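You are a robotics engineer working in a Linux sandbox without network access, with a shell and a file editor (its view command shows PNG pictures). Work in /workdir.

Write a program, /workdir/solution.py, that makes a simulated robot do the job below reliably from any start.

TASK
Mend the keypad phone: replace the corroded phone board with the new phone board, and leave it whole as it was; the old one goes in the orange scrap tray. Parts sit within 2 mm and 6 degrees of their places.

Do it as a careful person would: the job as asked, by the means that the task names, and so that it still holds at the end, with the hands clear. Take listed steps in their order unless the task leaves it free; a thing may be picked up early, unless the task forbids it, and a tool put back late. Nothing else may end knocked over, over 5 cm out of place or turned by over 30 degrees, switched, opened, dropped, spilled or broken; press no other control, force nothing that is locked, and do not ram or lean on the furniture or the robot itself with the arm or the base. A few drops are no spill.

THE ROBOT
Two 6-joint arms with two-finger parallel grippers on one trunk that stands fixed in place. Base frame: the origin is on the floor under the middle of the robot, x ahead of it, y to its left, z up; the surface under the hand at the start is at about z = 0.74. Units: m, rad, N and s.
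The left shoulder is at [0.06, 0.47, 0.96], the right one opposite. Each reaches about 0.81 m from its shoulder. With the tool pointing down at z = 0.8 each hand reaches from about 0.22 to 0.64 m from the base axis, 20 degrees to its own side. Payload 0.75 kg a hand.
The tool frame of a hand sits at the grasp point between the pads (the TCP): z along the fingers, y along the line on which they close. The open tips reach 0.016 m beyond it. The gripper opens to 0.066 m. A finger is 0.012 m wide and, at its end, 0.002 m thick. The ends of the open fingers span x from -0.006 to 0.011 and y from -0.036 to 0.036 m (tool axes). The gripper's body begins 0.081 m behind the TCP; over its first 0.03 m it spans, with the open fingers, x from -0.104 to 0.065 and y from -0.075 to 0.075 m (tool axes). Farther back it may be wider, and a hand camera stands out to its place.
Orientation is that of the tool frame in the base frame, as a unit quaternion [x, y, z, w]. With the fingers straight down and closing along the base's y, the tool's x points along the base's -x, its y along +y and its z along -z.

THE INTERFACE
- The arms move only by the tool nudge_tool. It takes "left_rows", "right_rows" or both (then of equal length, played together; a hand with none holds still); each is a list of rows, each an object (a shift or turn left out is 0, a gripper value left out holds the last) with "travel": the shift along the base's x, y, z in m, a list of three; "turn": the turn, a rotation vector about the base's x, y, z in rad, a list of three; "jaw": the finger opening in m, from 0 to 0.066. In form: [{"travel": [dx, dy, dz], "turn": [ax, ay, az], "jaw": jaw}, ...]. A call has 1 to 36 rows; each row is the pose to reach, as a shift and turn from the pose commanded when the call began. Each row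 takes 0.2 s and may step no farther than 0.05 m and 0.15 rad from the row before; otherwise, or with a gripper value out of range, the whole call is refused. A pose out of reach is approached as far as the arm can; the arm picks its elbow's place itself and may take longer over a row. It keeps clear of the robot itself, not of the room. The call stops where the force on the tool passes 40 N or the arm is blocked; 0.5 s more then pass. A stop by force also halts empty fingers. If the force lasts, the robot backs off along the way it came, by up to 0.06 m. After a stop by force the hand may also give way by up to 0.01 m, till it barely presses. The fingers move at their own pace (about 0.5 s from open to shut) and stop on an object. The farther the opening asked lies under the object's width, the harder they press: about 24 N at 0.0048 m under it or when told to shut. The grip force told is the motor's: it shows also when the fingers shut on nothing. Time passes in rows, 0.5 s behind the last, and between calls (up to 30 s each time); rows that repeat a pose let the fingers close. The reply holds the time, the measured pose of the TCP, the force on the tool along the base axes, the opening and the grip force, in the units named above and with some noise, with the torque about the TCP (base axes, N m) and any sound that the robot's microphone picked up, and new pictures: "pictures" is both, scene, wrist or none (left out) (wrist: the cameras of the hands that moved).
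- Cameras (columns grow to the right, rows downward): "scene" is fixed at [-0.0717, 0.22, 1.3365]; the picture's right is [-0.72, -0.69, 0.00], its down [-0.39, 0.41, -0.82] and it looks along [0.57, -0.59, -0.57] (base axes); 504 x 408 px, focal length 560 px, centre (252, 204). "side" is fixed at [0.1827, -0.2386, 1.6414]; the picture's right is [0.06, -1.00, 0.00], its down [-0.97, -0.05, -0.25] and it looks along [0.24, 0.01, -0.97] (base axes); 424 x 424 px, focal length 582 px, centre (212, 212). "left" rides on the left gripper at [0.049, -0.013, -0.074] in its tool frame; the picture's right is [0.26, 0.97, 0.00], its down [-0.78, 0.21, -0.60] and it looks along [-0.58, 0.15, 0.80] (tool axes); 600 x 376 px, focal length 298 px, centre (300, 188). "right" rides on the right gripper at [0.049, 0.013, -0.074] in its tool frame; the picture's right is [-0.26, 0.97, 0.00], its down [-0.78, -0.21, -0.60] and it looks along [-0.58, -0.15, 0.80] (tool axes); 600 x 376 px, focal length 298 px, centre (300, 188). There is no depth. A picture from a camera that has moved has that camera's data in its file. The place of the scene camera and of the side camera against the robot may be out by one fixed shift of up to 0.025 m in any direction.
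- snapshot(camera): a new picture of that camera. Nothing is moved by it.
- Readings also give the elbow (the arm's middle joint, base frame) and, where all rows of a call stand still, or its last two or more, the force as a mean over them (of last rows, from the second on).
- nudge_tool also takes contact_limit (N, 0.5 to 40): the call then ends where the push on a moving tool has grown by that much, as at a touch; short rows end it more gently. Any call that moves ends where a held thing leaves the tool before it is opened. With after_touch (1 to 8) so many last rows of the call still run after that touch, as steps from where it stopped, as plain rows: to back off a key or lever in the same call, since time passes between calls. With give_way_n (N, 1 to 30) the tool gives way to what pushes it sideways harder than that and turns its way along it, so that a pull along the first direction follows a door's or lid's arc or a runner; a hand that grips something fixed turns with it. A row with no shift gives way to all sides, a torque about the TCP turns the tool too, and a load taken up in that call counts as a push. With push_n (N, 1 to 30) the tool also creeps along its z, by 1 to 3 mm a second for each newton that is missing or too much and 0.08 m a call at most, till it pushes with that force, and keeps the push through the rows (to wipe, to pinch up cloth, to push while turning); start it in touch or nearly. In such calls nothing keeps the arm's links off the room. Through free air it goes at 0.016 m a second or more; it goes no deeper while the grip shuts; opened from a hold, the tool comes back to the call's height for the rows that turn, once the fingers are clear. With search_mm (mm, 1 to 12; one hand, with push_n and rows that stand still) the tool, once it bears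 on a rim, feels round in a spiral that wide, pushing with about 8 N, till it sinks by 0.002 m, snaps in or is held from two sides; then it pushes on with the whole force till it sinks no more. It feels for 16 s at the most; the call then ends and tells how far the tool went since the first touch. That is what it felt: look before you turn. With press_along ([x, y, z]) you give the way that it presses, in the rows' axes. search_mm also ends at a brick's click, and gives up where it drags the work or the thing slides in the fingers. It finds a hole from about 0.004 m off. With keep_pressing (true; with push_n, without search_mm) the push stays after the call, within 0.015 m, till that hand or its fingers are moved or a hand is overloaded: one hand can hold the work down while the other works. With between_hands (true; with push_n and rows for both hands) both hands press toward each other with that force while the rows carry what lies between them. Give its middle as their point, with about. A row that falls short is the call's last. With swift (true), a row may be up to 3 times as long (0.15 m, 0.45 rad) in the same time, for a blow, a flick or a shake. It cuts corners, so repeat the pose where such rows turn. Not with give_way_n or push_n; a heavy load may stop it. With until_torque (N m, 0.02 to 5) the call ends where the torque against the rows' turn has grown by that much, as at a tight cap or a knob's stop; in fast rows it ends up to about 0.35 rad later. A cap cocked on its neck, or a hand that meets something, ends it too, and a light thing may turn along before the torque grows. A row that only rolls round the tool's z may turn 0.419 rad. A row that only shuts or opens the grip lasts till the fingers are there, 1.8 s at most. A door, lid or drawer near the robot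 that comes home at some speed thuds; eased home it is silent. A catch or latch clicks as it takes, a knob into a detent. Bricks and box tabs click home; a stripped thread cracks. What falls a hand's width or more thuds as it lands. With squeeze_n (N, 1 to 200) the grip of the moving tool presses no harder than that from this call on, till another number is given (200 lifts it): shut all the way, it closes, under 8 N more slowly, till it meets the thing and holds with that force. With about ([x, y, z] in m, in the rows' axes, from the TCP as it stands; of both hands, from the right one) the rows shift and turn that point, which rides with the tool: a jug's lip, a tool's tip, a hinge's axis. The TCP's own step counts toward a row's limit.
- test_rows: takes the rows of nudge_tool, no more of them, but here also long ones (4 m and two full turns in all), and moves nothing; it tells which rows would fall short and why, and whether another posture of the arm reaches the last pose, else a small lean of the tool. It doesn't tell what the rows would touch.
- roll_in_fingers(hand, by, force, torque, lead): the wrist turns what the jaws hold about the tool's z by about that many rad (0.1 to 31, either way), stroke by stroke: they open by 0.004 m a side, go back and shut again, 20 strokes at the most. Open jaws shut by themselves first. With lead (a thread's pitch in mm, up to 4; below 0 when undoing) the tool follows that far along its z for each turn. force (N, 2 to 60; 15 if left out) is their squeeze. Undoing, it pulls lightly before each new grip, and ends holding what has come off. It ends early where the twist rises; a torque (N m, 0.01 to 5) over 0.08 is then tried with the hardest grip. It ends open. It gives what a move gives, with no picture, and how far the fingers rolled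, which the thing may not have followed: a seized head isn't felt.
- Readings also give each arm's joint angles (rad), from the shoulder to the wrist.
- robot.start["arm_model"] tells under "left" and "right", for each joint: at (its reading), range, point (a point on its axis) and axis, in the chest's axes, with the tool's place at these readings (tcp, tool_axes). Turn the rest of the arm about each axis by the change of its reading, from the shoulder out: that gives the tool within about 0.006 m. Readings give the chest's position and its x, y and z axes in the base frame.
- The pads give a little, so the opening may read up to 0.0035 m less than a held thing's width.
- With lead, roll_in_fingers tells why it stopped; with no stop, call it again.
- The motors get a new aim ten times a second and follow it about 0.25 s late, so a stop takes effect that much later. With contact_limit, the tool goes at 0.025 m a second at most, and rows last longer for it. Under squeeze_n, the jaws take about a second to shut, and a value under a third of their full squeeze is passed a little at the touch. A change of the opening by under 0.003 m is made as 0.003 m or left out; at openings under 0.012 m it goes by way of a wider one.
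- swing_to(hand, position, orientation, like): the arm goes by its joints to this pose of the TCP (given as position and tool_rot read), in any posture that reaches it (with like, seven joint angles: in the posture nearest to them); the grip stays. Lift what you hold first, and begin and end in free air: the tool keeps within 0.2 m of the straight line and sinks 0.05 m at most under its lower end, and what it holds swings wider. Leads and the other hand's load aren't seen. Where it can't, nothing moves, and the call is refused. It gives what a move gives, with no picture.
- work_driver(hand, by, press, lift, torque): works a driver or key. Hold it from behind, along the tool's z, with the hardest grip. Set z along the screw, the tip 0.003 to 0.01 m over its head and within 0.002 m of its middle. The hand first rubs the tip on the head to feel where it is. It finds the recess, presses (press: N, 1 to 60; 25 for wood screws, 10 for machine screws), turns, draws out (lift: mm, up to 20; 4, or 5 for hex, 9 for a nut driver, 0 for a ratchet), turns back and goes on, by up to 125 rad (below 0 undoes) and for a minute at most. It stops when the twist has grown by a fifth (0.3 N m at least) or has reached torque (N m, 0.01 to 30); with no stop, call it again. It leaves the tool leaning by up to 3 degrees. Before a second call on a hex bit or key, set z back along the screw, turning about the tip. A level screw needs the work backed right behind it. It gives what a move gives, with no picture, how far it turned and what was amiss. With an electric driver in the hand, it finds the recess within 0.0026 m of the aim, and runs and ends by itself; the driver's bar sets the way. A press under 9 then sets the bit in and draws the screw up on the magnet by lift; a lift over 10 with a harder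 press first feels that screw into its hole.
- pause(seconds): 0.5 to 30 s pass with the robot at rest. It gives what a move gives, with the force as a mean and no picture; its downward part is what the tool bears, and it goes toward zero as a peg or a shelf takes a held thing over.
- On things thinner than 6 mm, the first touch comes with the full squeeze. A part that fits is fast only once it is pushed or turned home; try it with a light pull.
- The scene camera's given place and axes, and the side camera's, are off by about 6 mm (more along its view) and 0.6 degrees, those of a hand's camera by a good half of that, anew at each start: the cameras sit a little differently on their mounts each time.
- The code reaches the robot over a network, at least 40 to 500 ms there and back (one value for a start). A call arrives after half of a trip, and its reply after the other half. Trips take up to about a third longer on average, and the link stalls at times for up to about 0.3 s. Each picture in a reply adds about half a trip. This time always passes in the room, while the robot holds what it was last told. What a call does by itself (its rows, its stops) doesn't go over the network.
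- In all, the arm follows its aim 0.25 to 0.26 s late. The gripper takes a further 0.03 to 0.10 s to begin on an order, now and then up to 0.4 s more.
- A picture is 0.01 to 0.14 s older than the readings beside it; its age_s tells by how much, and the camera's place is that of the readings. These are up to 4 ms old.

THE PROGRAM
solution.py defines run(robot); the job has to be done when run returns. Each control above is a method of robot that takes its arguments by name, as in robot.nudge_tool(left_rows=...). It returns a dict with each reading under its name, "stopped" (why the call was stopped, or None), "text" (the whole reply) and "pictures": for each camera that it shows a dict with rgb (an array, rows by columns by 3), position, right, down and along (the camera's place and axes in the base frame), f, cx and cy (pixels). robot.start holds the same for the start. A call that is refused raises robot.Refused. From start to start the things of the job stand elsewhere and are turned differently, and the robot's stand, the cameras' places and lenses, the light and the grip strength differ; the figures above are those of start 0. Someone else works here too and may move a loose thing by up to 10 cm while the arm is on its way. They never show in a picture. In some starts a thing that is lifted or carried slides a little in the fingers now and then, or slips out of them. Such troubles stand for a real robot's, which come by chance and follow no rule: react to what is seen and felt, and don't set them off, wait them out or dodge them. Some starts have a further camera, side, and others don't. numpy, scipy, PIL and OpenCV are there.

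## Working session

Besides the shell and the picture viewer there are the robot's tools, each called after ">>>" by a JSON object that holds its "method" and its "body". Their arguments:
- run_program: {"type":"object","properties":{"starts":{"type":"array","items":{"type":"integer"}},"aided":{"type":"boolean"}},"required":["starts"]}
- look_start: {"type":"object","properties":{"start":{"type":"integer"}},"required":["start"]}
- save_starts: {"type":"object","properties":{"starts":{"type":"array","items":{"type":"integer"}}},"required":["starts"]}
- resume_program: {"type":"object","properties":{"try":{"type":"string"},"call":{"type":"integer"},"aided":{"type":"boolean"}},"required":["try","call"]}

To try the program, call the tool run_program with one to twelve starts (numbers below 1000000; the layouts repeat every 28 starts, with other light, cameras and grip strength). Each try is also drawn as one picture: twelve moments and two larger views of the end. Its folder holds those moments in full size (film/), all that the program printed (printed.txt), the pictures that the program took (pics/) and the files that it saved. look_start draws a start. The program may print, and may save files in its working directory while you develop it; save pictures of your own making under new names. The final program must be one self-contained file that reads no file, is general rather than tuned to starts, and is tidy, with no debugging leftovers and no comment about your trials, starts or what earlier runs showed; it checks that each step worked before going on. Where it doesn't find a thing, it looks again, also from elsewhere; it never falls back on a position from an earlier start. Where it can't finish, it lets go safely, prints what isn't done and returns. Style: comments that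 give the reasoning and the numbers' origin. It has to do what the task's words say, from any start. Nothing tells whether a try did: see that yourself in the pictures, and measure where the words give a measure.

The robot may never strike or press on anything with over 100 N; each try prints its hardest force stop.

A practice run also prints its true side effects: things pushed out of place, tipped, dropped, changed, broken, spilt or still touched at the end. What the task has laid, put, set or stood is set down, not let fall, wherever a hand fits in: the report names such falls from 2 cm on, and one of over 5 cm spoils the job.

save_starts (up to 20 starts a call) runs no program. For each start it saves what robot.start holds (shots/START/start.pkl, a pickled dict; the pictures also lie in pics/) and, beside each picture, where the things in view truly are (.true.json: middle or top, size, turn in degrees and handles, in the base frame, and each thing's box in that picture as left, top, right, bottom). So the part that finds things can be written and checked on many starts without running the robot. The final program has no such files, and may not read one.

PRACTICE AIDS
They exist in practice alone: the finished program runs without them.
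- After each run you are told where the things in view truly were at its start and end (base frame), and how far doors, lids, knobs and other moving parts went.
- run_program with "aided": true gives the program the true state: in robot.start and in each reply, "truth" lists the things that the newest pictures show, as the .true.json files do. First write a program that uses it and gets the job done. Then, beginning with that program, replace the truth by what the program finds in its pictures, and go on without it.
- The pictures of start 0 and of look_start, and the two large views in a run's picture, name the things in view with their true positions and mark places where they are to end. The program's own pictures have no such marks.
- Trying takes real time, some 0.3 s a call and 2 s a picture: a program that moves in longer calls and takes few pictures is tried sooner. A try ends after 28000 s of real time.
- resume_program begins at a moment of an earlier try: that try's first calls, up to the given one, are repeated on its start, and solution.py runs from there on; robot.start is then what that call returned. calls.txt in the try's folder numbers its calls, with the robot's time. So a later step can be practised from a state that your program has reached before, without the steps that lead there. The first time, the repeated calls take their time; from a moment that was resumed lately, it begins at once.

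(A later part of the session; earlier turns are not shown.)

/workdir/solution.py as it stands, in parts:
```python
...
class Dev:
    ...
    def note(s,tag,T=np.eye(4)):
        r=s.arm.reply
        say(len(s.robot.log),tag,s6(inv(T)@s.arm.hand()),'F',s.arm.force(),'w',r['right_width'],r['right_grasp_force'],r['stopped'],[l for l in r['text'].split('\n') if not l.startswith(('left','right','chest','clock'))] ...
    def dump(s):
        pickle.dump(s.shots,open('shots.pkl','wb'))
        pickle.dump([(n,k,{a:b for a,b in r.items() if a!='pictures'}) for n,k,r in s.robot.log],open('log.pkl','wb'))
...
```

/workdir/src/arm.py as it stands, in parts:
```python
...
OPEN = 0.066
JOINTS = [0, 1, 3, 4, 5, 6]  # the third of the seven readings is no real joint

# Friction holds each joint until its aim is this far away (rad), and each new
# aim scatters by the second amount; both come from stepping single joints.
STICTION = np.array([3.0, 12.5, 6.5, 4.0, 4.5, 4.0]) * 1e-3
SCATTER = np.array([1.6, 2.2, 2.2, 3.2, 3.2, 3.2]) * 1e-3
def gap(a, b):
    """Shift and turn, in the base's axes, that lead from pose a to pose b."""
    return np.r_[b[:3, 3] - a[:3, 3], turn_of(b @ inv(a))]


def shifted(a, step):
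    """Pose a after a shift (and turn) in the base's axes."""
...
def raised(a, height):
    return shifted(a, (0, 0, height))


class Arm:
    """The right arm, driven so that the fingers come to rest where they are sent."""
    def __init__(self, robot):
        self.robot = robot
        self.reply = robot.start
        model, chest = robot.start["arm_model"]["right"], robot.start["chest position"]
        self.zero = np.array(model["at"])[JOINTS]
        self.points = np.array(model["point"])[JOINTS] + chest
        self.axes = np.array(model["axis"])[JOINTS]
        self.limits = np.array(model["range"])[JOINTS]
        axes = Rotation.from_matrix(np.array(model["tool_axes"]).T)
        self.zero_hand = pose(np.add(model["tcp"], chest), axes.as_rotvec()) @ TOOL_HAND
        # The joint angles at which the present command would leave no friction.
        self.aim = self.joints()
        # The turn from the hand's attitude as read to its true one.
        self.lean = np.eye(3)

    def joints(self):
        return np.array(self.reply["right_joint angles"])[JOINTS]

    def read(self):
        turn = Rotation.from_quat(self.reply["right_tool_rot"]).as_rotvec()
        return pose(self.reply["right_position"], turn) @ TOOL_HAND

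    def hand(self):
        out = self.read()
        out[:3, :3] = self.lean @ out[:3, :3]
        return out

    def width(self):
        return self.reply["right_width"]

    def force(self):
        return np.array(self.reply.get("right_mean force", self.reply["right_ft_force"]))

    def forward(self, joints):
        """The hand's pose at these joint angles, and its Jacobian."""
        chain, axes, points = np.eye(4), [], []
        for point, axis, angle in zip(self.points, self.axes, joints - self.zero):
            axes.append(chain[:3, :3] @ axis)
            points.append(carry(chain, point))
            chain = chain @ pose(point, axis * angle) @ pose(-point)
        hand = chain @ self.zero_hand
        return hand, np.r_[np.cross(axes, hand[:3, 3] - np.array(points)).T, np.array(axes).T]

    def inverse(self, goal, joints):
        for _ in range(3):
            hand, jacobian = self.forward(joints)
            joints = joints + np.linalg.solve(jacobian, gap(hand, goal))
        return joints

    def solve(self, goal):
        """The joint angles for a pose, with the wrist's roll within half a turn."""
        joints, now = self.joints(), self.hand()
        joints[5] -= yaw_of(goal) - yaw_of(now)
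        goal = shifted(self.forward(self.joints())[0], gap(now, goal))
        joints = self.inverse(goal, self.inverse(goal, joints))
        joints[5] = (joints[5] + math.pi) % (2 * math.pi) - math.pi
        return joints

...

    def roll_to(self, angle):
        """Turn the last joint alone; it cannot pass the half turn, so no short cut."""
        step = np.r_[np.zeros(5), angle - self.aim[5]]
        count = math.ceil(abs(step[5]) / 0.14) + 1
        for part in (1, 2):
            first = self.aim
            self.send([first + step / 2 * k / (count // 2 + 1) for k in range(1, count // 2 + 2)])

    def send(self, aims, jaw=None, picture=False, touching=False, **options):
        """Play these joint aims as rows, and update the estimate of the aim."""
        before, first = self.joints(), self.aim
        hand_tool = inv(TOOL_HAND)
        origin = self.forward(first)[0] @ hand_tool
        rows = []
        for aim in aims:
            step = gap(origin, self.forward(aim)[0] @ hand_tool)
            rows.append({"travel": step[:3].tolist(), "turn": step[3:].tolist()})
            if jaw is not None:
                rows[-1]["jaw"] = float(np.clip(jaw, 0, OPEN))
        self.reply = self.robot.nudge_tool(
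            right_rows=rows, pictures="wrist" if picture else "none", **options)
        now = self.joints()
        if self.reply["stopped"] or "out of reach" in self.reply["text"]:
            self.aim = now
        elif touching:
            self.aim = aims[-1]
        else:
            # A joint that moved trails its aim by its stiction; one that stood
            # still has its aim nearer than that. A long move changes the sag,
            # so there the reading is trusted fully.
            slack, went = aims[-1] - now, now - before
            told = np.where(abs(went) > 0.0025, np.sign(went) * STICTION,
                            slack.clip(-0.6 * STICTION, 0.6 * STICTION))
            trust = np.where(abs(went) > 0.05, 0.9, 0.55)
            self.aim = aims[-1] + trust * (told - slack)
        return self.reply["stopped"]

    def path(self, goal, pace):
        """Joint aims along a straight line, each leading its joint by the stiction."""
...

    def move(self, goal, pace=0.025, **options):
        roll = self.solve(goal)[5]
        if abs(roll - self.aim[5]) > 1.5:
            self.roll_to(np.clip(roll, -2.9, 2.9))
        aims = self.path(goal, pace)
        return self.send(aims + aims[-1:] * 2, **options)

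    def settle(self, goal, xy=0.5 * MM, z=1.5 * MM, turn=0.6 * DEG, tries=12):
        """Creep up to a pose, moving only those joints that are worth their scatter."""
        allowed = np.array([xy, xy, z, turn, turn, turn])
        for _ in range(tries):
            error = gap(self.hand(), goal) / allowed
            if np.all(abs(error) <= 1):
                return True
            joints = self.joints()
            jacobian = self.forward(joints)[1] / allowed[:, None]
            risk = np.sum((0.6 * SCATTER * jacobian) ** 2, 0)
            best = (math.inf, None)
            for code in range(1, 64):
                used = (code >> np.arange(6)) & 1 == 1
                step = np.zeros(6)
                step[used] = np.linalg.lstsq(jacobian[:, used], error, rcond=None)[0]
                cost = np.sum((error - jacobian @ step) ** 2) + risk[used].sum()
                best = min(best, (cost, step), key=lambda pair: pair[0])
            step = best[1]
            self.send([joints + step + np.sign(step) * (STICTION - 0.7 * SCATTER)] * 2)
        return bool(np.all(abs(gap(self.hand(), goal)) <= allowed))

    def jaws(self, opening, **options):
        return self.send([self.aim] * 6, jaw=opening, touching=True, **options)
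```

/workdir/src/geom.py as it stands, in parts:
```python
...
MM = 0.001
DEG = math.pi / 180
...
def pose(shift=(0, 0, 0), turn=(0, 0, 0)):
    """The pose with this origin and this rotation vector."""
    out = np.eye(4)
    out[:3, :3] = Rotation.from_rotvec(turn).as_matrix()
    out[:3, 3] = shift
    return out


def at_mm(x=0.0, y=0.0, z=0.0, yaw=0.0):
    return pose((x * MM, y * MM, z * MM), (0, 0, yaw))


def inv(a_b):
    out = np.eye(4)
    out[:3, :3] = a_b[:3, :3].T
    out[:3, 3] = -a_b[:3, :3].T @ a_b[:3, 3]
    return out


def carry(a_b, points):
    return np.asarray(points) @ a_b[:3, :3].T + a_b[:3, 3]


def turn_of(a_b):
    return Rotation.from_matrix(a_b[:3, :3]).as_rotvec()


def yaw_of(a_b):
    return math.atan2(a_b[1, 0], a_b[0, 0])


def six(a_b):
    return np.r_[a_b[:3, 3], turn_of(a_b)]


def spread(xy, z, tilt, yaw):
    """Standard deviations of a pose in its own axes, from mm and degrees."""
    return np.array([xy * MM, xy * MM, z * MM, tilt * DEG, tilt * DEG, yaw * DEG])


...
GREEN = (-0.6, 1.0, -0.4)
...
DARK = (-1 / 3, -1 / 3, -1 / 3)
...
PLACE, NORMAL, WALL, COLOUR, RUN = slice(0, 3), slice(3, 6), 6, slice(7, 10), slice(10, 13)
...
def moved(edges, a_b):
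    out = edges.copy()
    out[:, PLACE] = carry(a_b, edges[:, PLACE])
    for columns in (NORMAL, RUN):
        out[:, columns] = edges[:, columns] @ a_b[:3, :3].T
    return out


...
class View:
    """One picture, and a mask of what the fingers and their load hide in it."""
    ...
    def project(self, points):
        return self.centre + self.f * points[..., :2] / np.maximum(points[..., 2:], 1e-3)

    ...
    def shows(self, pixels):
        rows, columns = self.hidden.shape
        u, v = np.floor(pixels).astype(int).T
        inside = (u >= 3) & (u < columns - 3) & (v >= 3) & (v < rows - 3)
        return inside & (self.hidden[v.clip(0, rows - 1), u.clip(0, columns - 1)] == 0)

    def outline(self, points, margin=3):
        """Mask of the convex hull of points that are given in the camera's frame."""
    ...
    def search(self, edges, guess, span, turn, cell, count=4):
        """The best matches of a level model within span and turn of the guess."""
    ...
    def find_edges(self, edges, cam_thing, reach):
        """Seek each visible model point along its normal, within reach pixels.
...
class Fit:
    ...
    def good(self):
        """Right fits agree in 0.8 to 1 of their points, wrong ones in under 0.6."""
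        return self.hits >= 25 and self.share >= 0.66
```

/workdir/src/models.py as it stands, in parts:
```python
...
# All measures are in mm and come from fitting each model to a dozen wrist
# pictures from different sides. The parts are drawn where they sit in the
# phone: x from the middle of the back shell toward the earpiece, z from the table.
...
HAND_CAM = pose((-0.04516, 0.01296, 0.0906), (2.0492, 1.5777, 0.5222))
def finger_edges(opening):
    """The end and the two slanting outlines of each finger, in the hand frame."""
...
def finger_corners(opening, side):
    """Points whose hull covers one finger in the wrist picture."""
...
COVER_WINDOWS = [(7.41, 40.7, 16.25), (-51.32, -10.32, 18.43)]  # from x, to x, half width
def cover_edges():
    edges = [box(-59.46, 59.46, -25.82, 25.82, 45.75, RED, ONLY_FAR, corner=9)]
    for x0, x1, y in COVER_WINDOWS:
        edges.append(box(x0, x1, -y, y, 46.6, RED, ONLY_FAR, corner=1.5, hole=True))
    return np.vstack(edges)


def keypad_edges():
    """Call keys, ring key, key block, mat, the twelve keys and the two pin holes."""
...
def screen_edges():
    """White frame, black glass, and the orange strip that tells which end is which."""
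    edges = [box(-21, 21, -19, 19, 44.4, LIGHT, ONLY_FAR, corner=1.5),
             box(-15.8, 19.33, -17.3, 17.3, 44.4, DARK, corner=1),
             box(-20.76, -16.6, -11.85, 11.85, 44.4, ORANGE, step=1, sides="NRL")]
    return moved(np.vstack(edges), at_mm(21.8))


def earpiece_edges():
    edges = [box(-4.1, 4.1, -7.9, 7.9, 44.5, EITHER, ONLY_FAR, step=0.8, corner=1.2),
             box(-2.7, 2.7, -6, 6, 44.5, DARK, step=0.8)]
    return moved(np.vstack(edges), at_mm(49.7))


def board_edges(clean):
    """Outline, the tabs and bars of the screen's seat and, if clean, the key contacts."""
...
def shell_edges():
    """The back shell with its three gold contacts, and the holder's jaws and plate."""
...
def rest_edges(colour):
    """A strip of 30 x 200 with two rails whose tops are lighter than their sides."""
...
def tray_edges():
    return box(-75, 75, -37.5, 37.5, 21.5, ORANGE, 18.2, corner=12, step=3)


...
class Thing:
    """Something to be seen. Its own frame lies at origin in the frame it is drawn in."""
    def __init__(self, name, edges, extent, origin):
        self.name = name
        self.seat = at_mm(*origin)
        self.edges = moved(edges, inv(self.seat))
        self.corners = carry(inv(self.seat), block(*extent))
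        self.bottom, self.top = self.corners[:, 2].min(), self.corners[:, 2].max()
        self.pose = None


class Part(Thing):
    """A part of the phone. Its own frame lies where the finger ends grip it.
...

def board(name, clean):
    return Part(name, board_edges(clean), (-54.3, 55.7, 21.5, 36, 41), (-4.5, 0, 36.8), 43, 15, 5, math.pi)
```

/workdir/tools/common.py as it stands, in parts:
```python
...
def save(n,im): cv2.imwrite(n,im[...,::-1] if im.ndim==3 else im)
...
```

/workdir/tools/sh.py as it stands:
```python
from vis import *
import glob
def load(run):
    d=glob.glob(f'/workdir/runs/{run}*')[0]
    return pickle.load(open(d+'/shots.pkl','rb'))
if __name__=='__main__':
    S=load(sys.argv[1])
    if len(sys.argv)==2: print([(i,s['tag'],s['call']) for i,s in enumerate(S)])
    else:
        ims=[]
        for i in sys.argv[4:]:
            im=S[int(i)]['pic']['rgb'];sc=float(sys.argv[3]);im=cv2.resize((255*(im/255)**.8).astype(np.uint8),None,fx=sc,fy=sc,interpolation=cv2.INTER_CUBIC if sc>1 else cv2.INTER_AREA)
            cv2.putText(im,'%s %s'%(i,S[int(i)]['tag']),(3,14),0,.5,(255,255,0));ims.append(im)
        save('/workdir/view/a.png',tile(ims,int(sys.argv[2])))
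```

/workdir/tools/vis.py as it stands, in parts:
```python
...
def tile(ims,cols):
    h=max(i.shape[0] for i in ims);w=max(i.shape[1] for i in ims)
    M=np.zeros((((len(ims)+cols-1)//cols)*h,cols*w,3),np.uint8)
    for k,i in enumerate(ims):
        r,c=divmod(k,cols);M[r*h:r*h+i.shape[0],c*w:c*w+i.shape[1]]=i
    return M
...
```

```bash
cd /workdir && python3 - <<'EOF'
s=open('src/arm.py').read()
s=s.replace('''    def forward(self, joints):''','''    def bearing(self):
        """The upward force that the shoulder's lift motor shows, with its friction."""
        lever = self.forward(self.joints())[1][:, LIFT]
        return lever @ np.r_[self.force(), self.reply["right_ft_torque"]] / lever[2]

    def arc(self):
        """The shift of the hand per unit of rise when the lift joint moves alone."""
        lever = self.forward(self.joints())[1][:3, LIFT]
        return lever / lever[2]

    def forward(self, joints):''')
s=s.replace('''JOINTS = [0, 1, 3, 4, 5, 6]  # the third of the seven readings is no real joint
''','''JOINTS = [0, 1, 3, 4, 5, 6]  # the third of the seven readings is no real joint
LIFT, ROLL = 1, 5
''')
a=s.index('    def settle(');b=s.index('    def jaws(')
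s=s[:a]+'''    def settle(self, goal, xy=0.5 * MM, z=1.5 * MM, turn=0.6 * DEG, along=(0, 0, 1), tries=12):
        """Creep up to a pose, moving only those joints that are worth their scatter.

        The hand may end up to z higher or lower, on the line of direction along.
        """
        scale = np.eye(6)
        scale[:2, 2] = -np.array(along[:2])
        scale /= np.array([xy, xy, z, turn, turn, turn])[:, None]
        for _ in range(tries):
            error = scale @ gap(self.hand(), goal)
            if np.all(abs(error) <= 1):
                break
            joints = self.joints()
            jacobian = scale @ self.forward(joints)[1]
            risk = np.sum((0.6 * SCATTER * jacobian) ** 2, 0)
            best = (math.inf, None)
            for code in range(1, 64):
                used = (code >> np.arange(6)) & 1 == 1
                step = np.zeros(6)
                step[used] = np.linalg.lstsq(jacobian[:, used], error, rcond=None)[0]
                cost = np.sum((error - jacobian @ step) ** 2) + risk[used].sum()
                best = min(best, (cost, step), key=lambda pair: pair[0])
            step = best[1]
            self.send([joints + step + np.sign(step) * (STICTION - 0.7 * SCATTER)] * 2)

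    def sink(self, depth):
        """Aim this far under the hand by the lift joint alone.

        Friction holds the other joints, so the hand keeps to one known arc.
        """
        aim = self.joints()
        step = -depth / self.forward(aim)[1][2, LIFT]
        aim[LIFT] += step + np.sign(step) * STICTION[LIFT]
        self.send([aim] * 3, touching=True)

    def relax(self):
        self.send([self.joints()] * 2, touching=True)

'''+s[b:]
s=s.replace('joints[5] -= yaw_of','joints[ROLL] -= yaw_of').replace('joints[5] = (joints[5] +','joints[ROLL] = (joints[ROLL] +')
a=s.index('    def roll_to(');b=s.index('    def send(')
s=s[:a]+'''    def roll_to(self, angle):
        """Turn the last joint alone; it cannot pass the half turn, so no short cut."""
        step = np.eye(6)[ROLL] * (angle - self.aim[ROLL]) / 2
        count = math.ceil(abs(step[ROLL]) / 0.14)
        for _ in range(2):
            self.send([self.aim + step * (k + 1) / count for k in range(count)], touching=True)

'''+s[b:]
s=s.replace('''    def move(self, goal, pace=0.025, **options):
        roll = self.solve(goal)[5]
        if abs(roll - self.aim[5]) > 1.5:
            self.roll_to(np.clip(roll, -2.9, 2.9))
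''','''    def move(self, goal, pace=0.025, **options):
''')
s=s.replace('''def send(self, aims, jaw=None, picture=False, touching=False, **options):''','''def send(self, aims, jaw=None, touching=False, **options):''')
s=s.replace('''        self.reply = self.robot.nudge_tool(
            right_rows=rows, pictures="wrist" if picture else "none", **options)''','''        self.reply = self.robot.nudge_tool(right_rows=rows, pictures="none", **options)''')
open('src/arm.py','w').write(s)

s=open('src/models.py').read()
s=s.replace('''        self.pose = None
''','''        self.pose = None
        self.load = {}  # the parts that lie on it, lowest first, and where
''')
s=s[:s.index('def board(name')].rstrip()+'\n'
open('src/models.py','w').write(s)
EOF
cat > src/bench.py <<'EOF'


# ---------------------------------------------------------------- seeing
TABLE = 0.74


class Mishap(Exception):
    """A step did not work; it may be tried again."""


def uncovered(edges, eye, blocks):
    """The model points that none of these upright blocks hides from the eye."""
    sight = eye - edges[:, PLACE]
    keep = np.ones(len(edges), bool)
    for corners in blocks:
        low, high = corners.min(0), corners.max(0)
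        for z in (low[2], high[2]):
            rise = (z - edges[:, 2]).clip(0)[:, None]
            crossing = edges[:, :2] + sight[:, :2] * rise / sight[:, 2:]
            inside = np.all((crossing > low[:2] - 0.5 * MM) & (crossing < high[:2] + 0.5 * MM), 1)
            keep &= ~(inside & (edges[:, 2] < high[2] - 0.1 * MM))
    return edges[keep]


class Eyes:
    """Measures the things with the wrist camera.

    The readings are off by some mm and degrees, but steadily so around any one
    posture. So each thing is measured anew, against the hand, before it is used.
    """

    def __init__(self, robot):
        self.robot, self.arm = robot, Arm(robot)
        self.hand_cam = HAND_CAM
        self.gain = None
        self.view = None
        self.held, self.hand_part = None, None

    def camera(self):
        return self.arm.hand() @ self.hand_cam

    def look(self):
        """A new picture, with the fingers and their load masked and the table's grey made 140."""
        self.view = view = View(self.robot.snapshot(camera="right")["pictures"]["right"])
        for side in (1, -1):
            corners = finger_corners(self.arm.width(), side)
            view.hidden |= view.outline(carry(inv(self.hand_cam), corners))
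        if self.gain is None:
            self.gain = 140 / np.median(view.rgb[view.hidden == 0], axis=0)
        view.rgb *= self.gain
        if self.held:
            self.check_hold()

    def measure_mount(self):
        """Fit the outlines of the fingers, which tell the camera's place on the hand."""
        bare = copy.copy(self.view)
        bare.hidden = np.zeros_like(bare.hidden)
        return bare.fit(finger_edges(self.arm.width()), inv(HAND_CAM), spread(3, 3.5, 0.25, 0.25),
                        reaches=(25, 16, 10, 6, 3, 2, 2))

    def match(self, edges, guess, doubt, span=0.0, turn=0.0):
        """The best fit of a model near a guess, or within span and turn of it."""
        view, cam_guess = self.view, inv(self.camera()) @ guess
        fits = [view.fit(edges, cam_guess, doubt, reaches=(6, 4, 3, 2, 2))]
        if span:
            pixel = np.linalg.norm(cam_guess[:3, 3]) / view.f
            starts = view.search(edges, cam_guess, span, turn, max(1.5 * pixel, span / 130))
            fits += [view.fit(edges, start, doubt) for start in starts]
        return max(fits, key=lambda fit: fit.hits * fit.share)

    def edges_of(self, thing, first=0):
        """What shows of a thing and of the parts on it, from the given layer up."""
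        eye = (inv(thing.pose) @ self.camera())[:3, 3]
        layers = [(thing, np.eye(4)), *thing.load.items()]
        blocks = [carry(spot, layer.corners) for layer, spot in layers]
        return np.vstack([uncovered(moved(layer.edges, spot), eye, blocks[k + 1:])
                          for k, (layer, spot) in enumerate(layers) if k >= first])

    def measure(self, thing, doubt, span=0.0, turn=0.0, first=0):
        """Update a thing's pose from the newest picture; tells whether it was seen."""
        fit = self.match(self.edges_of(thing, first), thing.pose, doubt, span, turn)
        if fit.good():
            thing.pose = self.camera() @ fit.pose
        return fit.good()

    def level_by(self, thing):
        """What stands level shows how the hand truly leans."""
        seen = inv(self.camera()) @ thing.pose
        turn = Rotation.from_rotvec(np.cross(thing.pose[:3, 2], (0, 0, 1)))
        self.arm.lean = turn.as_matrix() @ self.arm.lean
        thing.pose = self.camera() @ seen

    def check_hold(self):
        """Measure how the held part lies in the fingers, and mask it in the view."""
        part, view = self.held, self.view
        if abs(self.arm.width() - part.width) > 4 * MM:
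            raise Mishap(f"the {part.name} is not between the fingers")
        guess = self.arm.hand() @ self.hand_part
        fit = self.match(part.edges, guess, spread(1, 0.5, 1, 1))
        if fit.share < 0.8:
            fit = self.match(part.edges, guess, spread(3, 3, 6, 3), 15 * MM, 6 * DEG)
        if not fit.good():
            raise Mishap(f"the {part.name} is not seen in the fingers")
        self.hand_part = self.hand_cam @ fit.pose
        part.pose = self.arm.hand() @ self.hand_part
        mask = view.outline(carry(fit.pose, part.corners), margin=2)
        for window in part.windows:
            upper, lower = (view.outline(carry(fit.pose, window[k::2]), 0) for k in (0, 1))
            mask &= 1 - cv2.erode(upper & lower, np.ones((5, 5)))
        view.hidden |= mask
EOF
cat > src/job.py <<'EOF'


# ---------------------------------------------------------------- the job
# Heights over the table for crossing it. The phone, the tallest thing, stands
# 46.6 mm high, and the arm strays up to 4 mm from a path.
CARRY, EMPTY, SURVEY = 54 * MM, 70 * MM, 190 * MM
ROUGH, FINE = spread(3, 3, 1.5, 2), spread(2, 1, 0.3, 2)


def upright(a):
    """The level pose with the same origin and yaw."""
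    return pose(a[:3, 3], (0, 0, yaw_of(a)))


class Job(Eyes):
    def __init__(self, robot):
        super().__init__(robot)
        flip = math.pi
        self.old, self.new = (
            Part(name, board_edges(name == "new board"), (-54.3, 55.7, 21.5, 36, 41), (-4.5, 0, 36.8), 43, 15, 4.5, flip)
            for name in ("old board", "new board"))
        self.screen = Part("screen", screen_edges(), (0.8, 42.8, 19, 39, 44.4), (21.8, 0, 40.7), 38, 15, 1.5, flip)
        self.earpiece = Part("earpiece", earpiece_edges(), (45.6, 53.8, 8, 39, 44.5), (50.7, 0, 41.7), 16, 10, 2, flip)
        self.keypad = Part("keypad", keypad_edges(), (-52.8, -1.2, 21.5, 39, 46.6), (-29, 0, 42.5), 34.8, 15, 3, 0)
        self.cover = Part("front cover", cover_edges(), (-59.5, 59.5, 25.9, 34.2, 46.6), (0, 0, 39.5), 51.8, 24, 3, 0,
                          COVER_WINDOWS)
        self.phone = Thing("phone", shell_edges(), (-84, 84, 48, 0, 37), (0, 0, 0))
        self.phone.load = {part: part.seat for part in (self.old, self.screen, self.earpiece, self.keypad, self.cover)}
        self.green = Thing("green rest", rest_edges(GREEN), (-100, 100, 15, 0, 12), (0, 0, 0))
        self.grey = Thing("grey rest", rest_edges(DARK), (-100, 100, 15, 0, 12), (0, 0, 0))
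        self.tray = Thing("scrap tray", tray_edges(), (-75, 75, 37.5, 0, 22), (0, 0, 0))
        self.table = TABLE

    # ---- getting about

    def move(self, goal, **options):
        if self.arm.move(goal, **options):
            raise Mishap("a move was stopped: " + self.arm.reply["stopped"])

    def travel(self, goal, height=None):
        """Go up, then across to over the goal, so that nothing is swept aside."""
        arm = self.arm
        if height is None:
            height = CARRY - self.hand_part[2, 3] - self.held.bottom if self.held else EMPTY
        goal = raised(goal, self.table + height - goal[2, 3])
        rise = goal[2, 3] - arm.hand()[2, 3]
        if rise > 3 * MM:
            self.move(raised(arm.hand(), rise), pace=0.01)
        roll = arm.solve(goal)[ROLL]
        if abs(roll - arm.aim[ROLL]) > 1.5:
            # The gripper's body sweeps a circle of 0.13 m, so roll well short of the leaflet.
            back = min(self.phone.pose[0, 3] - 0.04 - arm.hand()[0, 3], 0)
            self.move(shifted(arm.hand(), (back, 0, 0.01)))
            arm.roll_to(np.clip(roll, -2.9, 2.9))
        if rise < -20 * MM:
            self.move(raised(goal, 20 * MM))
        self.move(goal)

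    def clear_left_arm(self):
        shift = np.array([0.28, 0.22, 1.0]) - self.robot.start["left_position"]
        rows = [{"travel": (shift * k / 10).tolist()} for k in range(1, 11)]
        self.robot.nudge_tool(left_rows=rows, pictures="none")

    def survey(self):
        """Find the things from high over the table, and the camera's place on the hand."""
        heights = {self.phone: 0, self.new: 12 * MM - self.new.bottom, self.grey: 0, self.green: 0, self.tray: 0}
        mounts, best = [], {}
        for x, y in ((0.37, -0.3), (0.37, -0.12), (0.37, -0.42), (0.41, -0.22), (0.33, -0.2), (0.41, -0.02)):
            self.move(pose((x, y, TABLE + SURVEY)), jaw=OPEN)
            self.look()
            mounts.append(self.measure_mount())
            self.hand_cam = inv(max(mounts, key=lambda fit: fit.hits).pose)
            for thing, height in heights.items():
                if thing not in best:
                    thing.pose = pose((0.46, y, self.table + height))
                    if self.measure(thing, spread(3, 6, 2, 2), 0.16, 25 * DEG):
                        best[thing] = True
                        if thing is self.phone:
                            self.level_by(thing)
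                            self.table = thing.pose[2, 3]
                        thing.pose = upright(thing.pose)
            if len(best) == len(heights) and len(mounts) > 1:
                return
        raise Mishap("not found: " + ", ".join(thing.name for thing in heights if thing not in best))

    def visit(self, thing, stand):
        """Bring the hand over a place that is given in a thing's frame, and measure the thing."""
        for _ in range(3):
            expected = thing.pose
            self.travel(upright(expected) @ stand)
            self.look()
            if not self.measure(thing, ROUGH, 15 * MM, 8 * DEG):
                self.seek(thing)
            elif np.linalg.norm(gap(expected, thing.pose)[:2]) < 15 * MM:
                return
        raise Mishap(f"the {thing.name} is not seen from near by")

    def seek(self, thing):
        raise Mishap(f"the {thing.name} is not found")

    # ---- taking and placing

    def pick(self, part):
        arm, facing = self.arm, at_mm(yaw=part.facing)
        host = next((thing for thing in (self.phone, self.green, self.grey) if part in thing.load), None)
        if host is self.phone:
            self.visit(host, part.seat @ facing)
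            self.level_by(host)
            self.table = host.pose[2, 3]
            part.pose = host.pose @ part.seat
        else:
            self.visit(part, facing)
        hover = part.top + 4 * MM
        self.move(raised(part.pose @ facing, hover + 2 * MM), jaw=part.width + 9 * MM, pace=0.01)
        self.look()
        if not self.measure(part, FINE, 5 * MM, 5 * DEG):
            raise Mishap(f"the {part.name} is not seen under the fingers")
        arm.settle(raised(part.pose @ facing, hover), xy=1 * MM)
        self.move(raised(part.pose @ facing, 1.5 * MM), pace=0.003)
        for _ in range(3):
            arm.settle(part.pose @ facing, xy=0.7 * MM, z=0.4 * MM)
            self.look()
            if not self.measure(part, FINE):
                raise Mishap(f"the {part.name} is not seen between the fingers")
            if np.all(abs(gap(arm.hand(), part.pose @ facing)[:3]) < (1 * MM, 1.2 * MM, 0.6 * MM)):
                break
        arm.relax()
        arm.jaws(0, squeeze_n=part.squeeze)
        if not -2.5 * MM < arm.width() - part.width < 1.2 * MM:
            raise Mishap(f"the fingers did not close on the {part.name}")
        self.held, self.hand_part = part, inv(arm.hand()) @ part.pose
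        start = arm.hand()
        for height in (4 * MM, 8 * MM):
            self.move(raised(start, height), pace=0.002)
        self.look()
        if host:
            del host.load[part]

    def let_go(self):
        part, self.held = self.held, None
        self.arm.relax()
        self.arm.jaws(part.width + 8 * MM)
        self.move(raised(self.arm.hand(), part.top + 8 * MM), pace=0.003)

    def lower(self, free, most):
        """Sink until something bears the held part, as a rise of 2 N shows."""
        begin, depth = self.arm.hand()[2, 3], 1.5 * MM
        while self.arm.bearing() < free + 2:
            before = self.arm.hand()[2, 3]
            if begin - before > most or depth > 8 * MM:
                raise Mishap(f"nothing bears the {self.held.name}")
            self.arm.sink(depth)
            depth = 1.5 * MM + max(depth - (before - self.arm.hand()[2, 3]), 0)

    def park(self, part, host, spot):
        """Set the held part down on a spot, which is given in the host's frame."""
        arm = self.arm
        if host is self.phone:
            self.travel(host.pose @ spot @ inv(self.hand_part))
            self.look()
        else:
            self.visit(host, spot @ inv(self.hand_part))
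        goal = upright(host.pose) @ spot
        self.move(shifted(goal @ inv(self.hand_part), arm.arc() * 9 * MM), pace=0.01)
        free = arm.bearing()
        self.look()
        arm.settle(shifted(goal @ inv(self.hand_part), arm.arc() * 5 * MM), xy=1.5 * MM, turn=1 * DEG, along=arm.arc())
        self.lower(free, 14 * MM)
        part.pose = arm.hand() @ self.hand_part
        self.let_go()
        self.look()
        if not self.measure(part, spread(2, 1, 1, 2), 5 * MM, 5 * DEG):
            raise Mishap(f"the {part.name} is not where it was set down")
        if host is not self.phone:
            host.load[part] = inv(upright(host.pose)) @ part.pose

    def offset(self, part):
        """Look how the part stands against its seat in the phone."""
        self.look()
        on_board = part in (self.screen, self.earpiece)
        if not self.measure(self.phone, FINE, first=on_board):
            raise Mishap(f"the seat of the {part.name} is not seen")
        return gap(self.phone.pose @ part.seat, part.pose)

    def fit_in(self, part):
        arm, phone = self.arm, self.phone
        side = np.sign((inv(phone.pose) @ part.pose)[1, 3])
        self.visit(phone, at_mm(0, 50 * side) @ part.seat @ inv(self.hand_part))
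        self.level_by(phone)
        self.table = phone.pose[2, 3]
        self.visit(phone, part.seat @ inv(self.hand_part))
        self.move(raised(phone.pose @ part.seat @ inv(self.hand_part), part.guides + 5 * MM), pace=0.004)
        free = arm.bearing()
        for _ in range(8):
            for _ in range(6):
                off = self.offset(part)
                arc = arm.arc()
                miss = off[:2] - arc[:2] * (off[2] - part.guides)
                if np.all(abs(miss) < 0.35 * MM) and np.all(abs(off[3:]) < 0.7 * DEG) and off[2] < part.guides + 3.5 * MM:
                    break
                entry = raised(phone.pose @ part.seat, part.guides)
                arm.settle(shifted(entry, arc * 2 * MM) @ inv(self.hand_part), xy=0.25 * MM, z=1 * MM, turn=0.5 * DEG, along=arc)
            arm.sink(off[2] - part.guides + 1.5 * MM)
            self.lower(free, 10 * MM)
            off = self.offset(part)
            if off[2] < 0.7 * MM or part is self.cover:
                break
            self.move(raised(arm.hand(), part.guides + 2.5 * MM - off[2]), pace=0.002)
        else:
            raise Mishap(f"the {part.name} does not go into its seat")
        if part is self.cover:
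            for _ in range(8):
                arm.send([arm.inverse(raised(arm.forward(arm.aim)[0], -1.5 * MM), arm.aim)] * 3, touching=True)
                if arm.reply.get("heard") or arm.bearing() > free + 22:
                    break
            self.offset(part)
        self.let_go()
        self.offset(part)
        self.measure(part, FINE)
        phone.load[part] = part.seat

    def steps(self):
        def on(part, x, y, level):
            return at_mm(x, y, level - part.bottom / MM)
        return [(self.cover, self.green, on(self.cover, -10, 0, 12)),
                (self.keypad, self.grey, on(self.keypad, -50, 0, 12)),
                (self.earpiece, self.phone, on(self.earpiece, -108, -40, 0)),
                (self.screen, self.grey, on(self.screen, 25, 0, 12)),
                (self.old, self.tray, on(self.old, -4.5, 0, 4)),
                *((part, None, None) for part in (self.new, self.screen, self.earpiece, self.keypad, self.cover))]

    def bring(self, part, host, spot):
        self.pick(part)
        if host:
            self.park(part, host, spot)
        else:
            self.fit_in(part)

    def prepare(self):
        self.clear_left_arm()
        self.survey()

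    def finish(self):
        self.move(raised(self.arm.hand(), 0.08))
EOF
cat > dev_run.py <<'EOF'


# ======== dev wrapper
import pickle,sys,traceback,os,time
np.set_printoptions(suppress=True,linewidth=200,precision=2)
OUT=open('out.txt','w')
def say(*a): print(*a,file=OUT,flush=True)
def s6(T):
    s=six(T) if np.ndim(T)==2 else T
    return '[%s|%s]'%(' '.join('%.1f'%v for v in s[:3]*1e3),' '.join('%.1f'%v for v in s[3:]/DEG))
class Rec:
    def __init__(s,robot): s.r=robot;s.start=robot.start;s.Refused=robot.Refused;s.log=[];s.n0=0;s.pic=None
    def __getattr__(s,n):
        def f(*a,**k):
            r=getattr(s.r,n)(*a,**k);s.log.append((n,k,{a:b for a,b in r.items() if a!='pictures'}))
            if r.get('pictures'): s.pic=r['pictures']
            if r.get('heard') or r.get('stopped'): say('   !!',s.n0+len(s.log),r.get('heard'),r.get('stopped'))
            return r
        return f
SHOTS=[];J=None
def N(): return J.robot.n0+len(J.robot.log)
def chain():
    f=sys._getframe(2);o=[]
    while f:
        n=f.f_code.co_name
        if n in('bring','run'):break
        if not n.startswith('w_'):o.append(n)
        f=f.f_back
    return '<'.join(o[:3])
def wrap(cls,name):
    def deco(g):
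        orig=getattr(cls,name)
        def w_(s,*a,**k): return g(orig,s,*a,**k)
        setattr(cls,name,w_)
    return deco
_V=View.__init__
def w_init(s,p):
    _V(s,p)
    if J is not None: SHOTS.append(dict(tag=chain(),pic=dict(p,rgb=np.array(p['rgb'])),hand=J.arm.hand(),read=J.arm.read(),w=J.arm.width(),hand_cam=J.hand_cam,call=N(),fits=[],gain=J.gain))
View.__init__=w_init
@wrap(Eyes,'match')
def w_match(o,s,edges,guess,*a,**k):
    t=time.process_time();f=o(s,edges,guess,*a,**k);T=s.camera()@f.pose
    SHOTS[-1]['fits'].append((edges.astype(np.float32),f.pose,np.packbits(s.view.hidden)));SHOTS[-1]['gain']=s.gain
    fr=sys._getframe(2);th=fr.f_locals.get('thing') or fr.f_locals.get('part')
    say('  #%d c%d %s %s %d %.2f'%(len(SHOTS)-1,N(),chain(),getattr(th,'name',''),f.hits,f.share),'' if f.good() else 'BAD','d',s6(inv(guess)@T),'hand',s6(np.r_[carry(inv(T),s.arm.hand()[:3,3]),turn_of(inv(T)@s.arm.hand()@at_mm(yaw=math.pi*(s.arm.hand()[0,0]*T[0,0]<0)))]),'sd',s6(f.doubt),'%.1fs'%(time.process_time()-t))
    return f
@wrap(Eyes,'measure_mount')
def w_mm(o,s):
    f=o(s);say('  mount',f.hits,s6(HAND_CAM@f.pose));return f
@wrap(Arm,'settle')
def w_settle(o,s,goal,*a,**k):
    n=N();e=gap(goal,s.hand());r=o(s,goal,*a,**k);say('    settle %d calls'%(N()-n),s6(e),'->',s6(gap(goal,s.hand())),'b %.1f'%s.bearing());return r
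@wrap(Arm,'move')
def w_move(o,s,goal,*a,**k):
    e=gap(s.hand(),goal);r=o(s,goal,*a,**k);say('    move c%d'%N(),chain(),s6(e),'err',s6(gap(goal,s.hand())),'b %.1f w %.1f'%(s.bearing(),s.width()*1e3));return r
@wrap(Arm,'sink')
def w_sink(o,s,d):
    h=s.hand();r=o(s,d);say('    sink c%d %.1f'%(N(),d*1e3),s6(gap(h,s.hand())),'b %.1f'%s.bearing(),s.force());return r
@wrap(Arm,'jaws')
def w_jaws(o,s,*a,**k):
    h=s.hand();r=o(s,*a,**k);say('    jaws c%d'%N(),s6(gap(h,s.hand())),'w %.1f g %.1f b %.1f'%(s.width()*1e3,s.reply['right_grasp_force'],s.bearing()));return r
@wrap(Job,'offset')
def w_off(o,s,part):
    r=o(s,part);say('  OFF c%d'%N(),part.name,s6(r),'b %.1f'%s.arm.bearing());return r
def checkpoint(k):
    st={a:(b.pose,{p.name:v for p,v in b.load.items()}) if isinstance(b,Thing) else b for a,b in vars(J).items() if a not in('robot','arm','view','held')}
    pickle.dump(dict(k=k,n=N(),st=st,aim=J.arm.aim,lean=J.arm.lean,model=J.robot.start['arm_model'],q=J.arm.joints(),clock=J.arm.reply['clock']),open('cp%d.pkl'%k,'wb'))
    say('CHECKPOINT',k,'call',N())
def restore(robot):
    import glob
    q=np.array(robot.start['right_joint angles'])[JOINTS];best=None
    for f in sorted(glob.glob('/workdir/runs/*/cp*.pkl')):
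        c=pickle.load(open(f,'rb'));d=abs(c['q']-q).max()+abs(c['clock']-robot.start['clock'])*1e-5
        if best is None or d<=best[0]: best=d,c,f
    say('restore',best[2],best[0]);return best[1]
def run(robot):
    global J
    rec=Rec(robot);k0=0;c=None
    if 'arm_model' not in robot.start:
        c=restore(robot);robot.start['arm_model']=c['model'];rec.n0=c['n'];k0=c['k']
    J=Job(rec)
    try:
        if c:
            names={t.name:t for t in vars(J).values() if isinstance(t,Thing)}
            for a,b in c['st'].items():
                t=getattr(J,a,None)
                if isinstance(t,Thing): t.pose=b[0];t.load={names[n]:(names[n].seat if t is J.phone else v) for n,v in b[1].items()}
                else: setattr(J,a,b)
            J.arm.aim=c['aim'];J.arm.lean=c['lean']
        else: J.prepare()
        for k,step in enumerate(J.steps()):
            if k<k0: continue
            if k>=STOP: break
            J.arm.relax();checkpoint(k);say('STEP',k,step[0].name)
            J.bring(*step)
        J.finish()
    except Exception as e:
        say(traceback.format_exc());print('FAILED',repr(e)[:200])
    finally:
        print('calls',N(),'pics',len(SHOTS))
        pickle.dump(SHOTS,open('shots.pkl','wb'));pickle.dump(rec.log,open('log.pkl','wb'))
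STOP=99
EOF
cat > build.sh <<'EOF'
#!/bin/bash
cd /workdir
cat src/geom.py src/arm.py src/models.py src/bench.py src/job.py dev_run.py > solution.py
[ -n "$1" ] && echo "$1" >> solution.py
python3 -m py_compile solution.py && python3 -m pyflakes solution.py 2>/dev/null | head
EOF
chmod +x build.sh; ./build.sh; df -h /workdir | tail -1
cat > tools/lib.py <<'EOF'
from sh import *
exec(''.join(open('/workdir/src/%s.py'%n).read() for n in ('geom','arm','models','bench','job')))
def mkview(s,fit=None):
    v=View(s['pic']);v.rgb*=s['gain'] if s['gain'] is not None else 1
    if fit is not None: v.hidden=np.unpackbits(fit[2])[:v.hidden.size].reshape(v.hidden.shape)
    return v
EOF
cat > tools/ov.py <<'EOF'
"python3 tools/ov.py RUN cols scale idx... : pictures with the fitted models"
from lib import *
S=load(sys.argv[1]);sc=float(sys.argv[3]);ims=[]
for i in sys.argv[4:]:
    s=S[int(i)];v=mkview(s);v.rgb=v.rgb.clip(0,255)
    items=[]
    im=cv2.resize((255*(v.rgb/255)**.8).astype(np.uint8),None,fx=sc,fy=sc,interpolation=cv2.INTER_CUBIC if sc>1 else cv2.INTER_AREA)
    for f in s['fits']:
        v=mkview(s,f);idx,pl,n,fo,c=v.find_edges(f[0].astype(float),f[1],2)
        if len(idx)==0: continue
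        px=v.project(carry(f[1],pl));m=fo-np.sum(n*px,1)
        for p,mm,cc in zip(px,m,c): cv2.circle(im,(int(p[0]*sc),int(p[1]*sc)),1,(0,255,0) if abs(mm)<1 and cc>2.7 else (255,0,255),-1)
    cv2.putText(im,'%s %s'%(i,s['tag']),(3,14),0,.5,(255,255,0));ims.append(im)
save('/workdir/view/a.png',tile(ims,int(sys.argv[2])))
EOF
```

```text
/dev/vda        252G  1.8G   80G   3% /
```

>>> {"method": "run_program", "body": {"starts": [0]}}

```text
start 0: the program ran to its end; ended at 111 s after 82 calls; force stops 0; side effects: kp board old is still touched; picture: runs/011_start0/film.png
truly, at the start (base frame, m): new phone board middle [0.441, -0.15, 0.755], turned -89.0 degrees; small phone screen middle [0.467, -0.245, 0.782], turned -90.0 degrees; black keypad middle [0.418, -0.245, 0.783], turned -90.0 degrees; red front cover middle [0.445, -0.245, 0.78], turned -90.0 degrees; scrap top [0.445, -0.05, 0.744], turned -90.0 degrees; woofer middle [0.315, 0.105, 0.756], turned -90.0 degrees; woofer middle [0.405, 0.105, 0.756], turned -90.0 degrees; orange scrap tray middle [0.445, -0.05, 0.751], turned -90.0 degrees; tweeter middle [0.49, 0.105, 0.752], turned -90.0 degrees; blue board rest middle [0.44, -0.15, 0.746], turned -89.0 degrees; grey front panel middle [0.405, 0.197, 0.748], turned -90.0 degrees; grey parts rest middle [0.43, -0.35, 0.746], turned -90.0 degrees; phone holder middle [0.445, -0.245, 0.762], turned -90.0 degrees; green parts rest middle [0.43, -0.425, 0.746], turned -90.0 degrees; phone leaflet middle [0.625, -0.274, 0.887], turned -88.0 degrees; brown speaker cabinet middle [0.405, 0.3, 0.771], turned -90.0 degrees
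truly, at the end (base frame, m): new phone board middle [0.441, -0.15, 0.755], turned -89.0 degrees; small phone screen middle [0.467, -0.245, 0.782], turned -90.0 degrees; earpiece middle [0.495, -0.246, 0.782], turned -91.0 degrees; black keypad middle [0.379, -0.351, 0.756], turned -90.0 degrees; red front cover middle [0.418, -0.425, 0.758], turned -91.0 degrees; corroded phone board middle [0.446, -0.245, 0.779], turned -90.0 degrees; scrap top [0.445, -0.05, 0.744], turned -90.0 degrees; phone holder middle [0.445, -0.245, 0.762], turned -90.0 degrees; blue board rest middle [0.44, -0.15, 0.746], turned -89.0 degrees; grey parts rest middle [0.43, -0.35, 0.746], turned -90.0 degrees; phone leaflet middle [0.625, -0.274, 0.887], turned -88.0 degrees; green parts rest middle [0.43, -0.425, 0.746], turned -90.0 degrees; orange scrap tray middle [0.445, -0.05, 0.751], turned -90.0 degrees; woofer middle [0.315, 0.105, 0.756], turned -90.0 degrees; brown speaker cabinet middle [0.405, 0.3, 0.771], turned -90.0 degrees; grey front panel middle [0.405, 0.197, 0.748], turned -90.0 degrees
FAILED Mishap('the fingers did not close on the earpiece')
calls 82 pics 19
```

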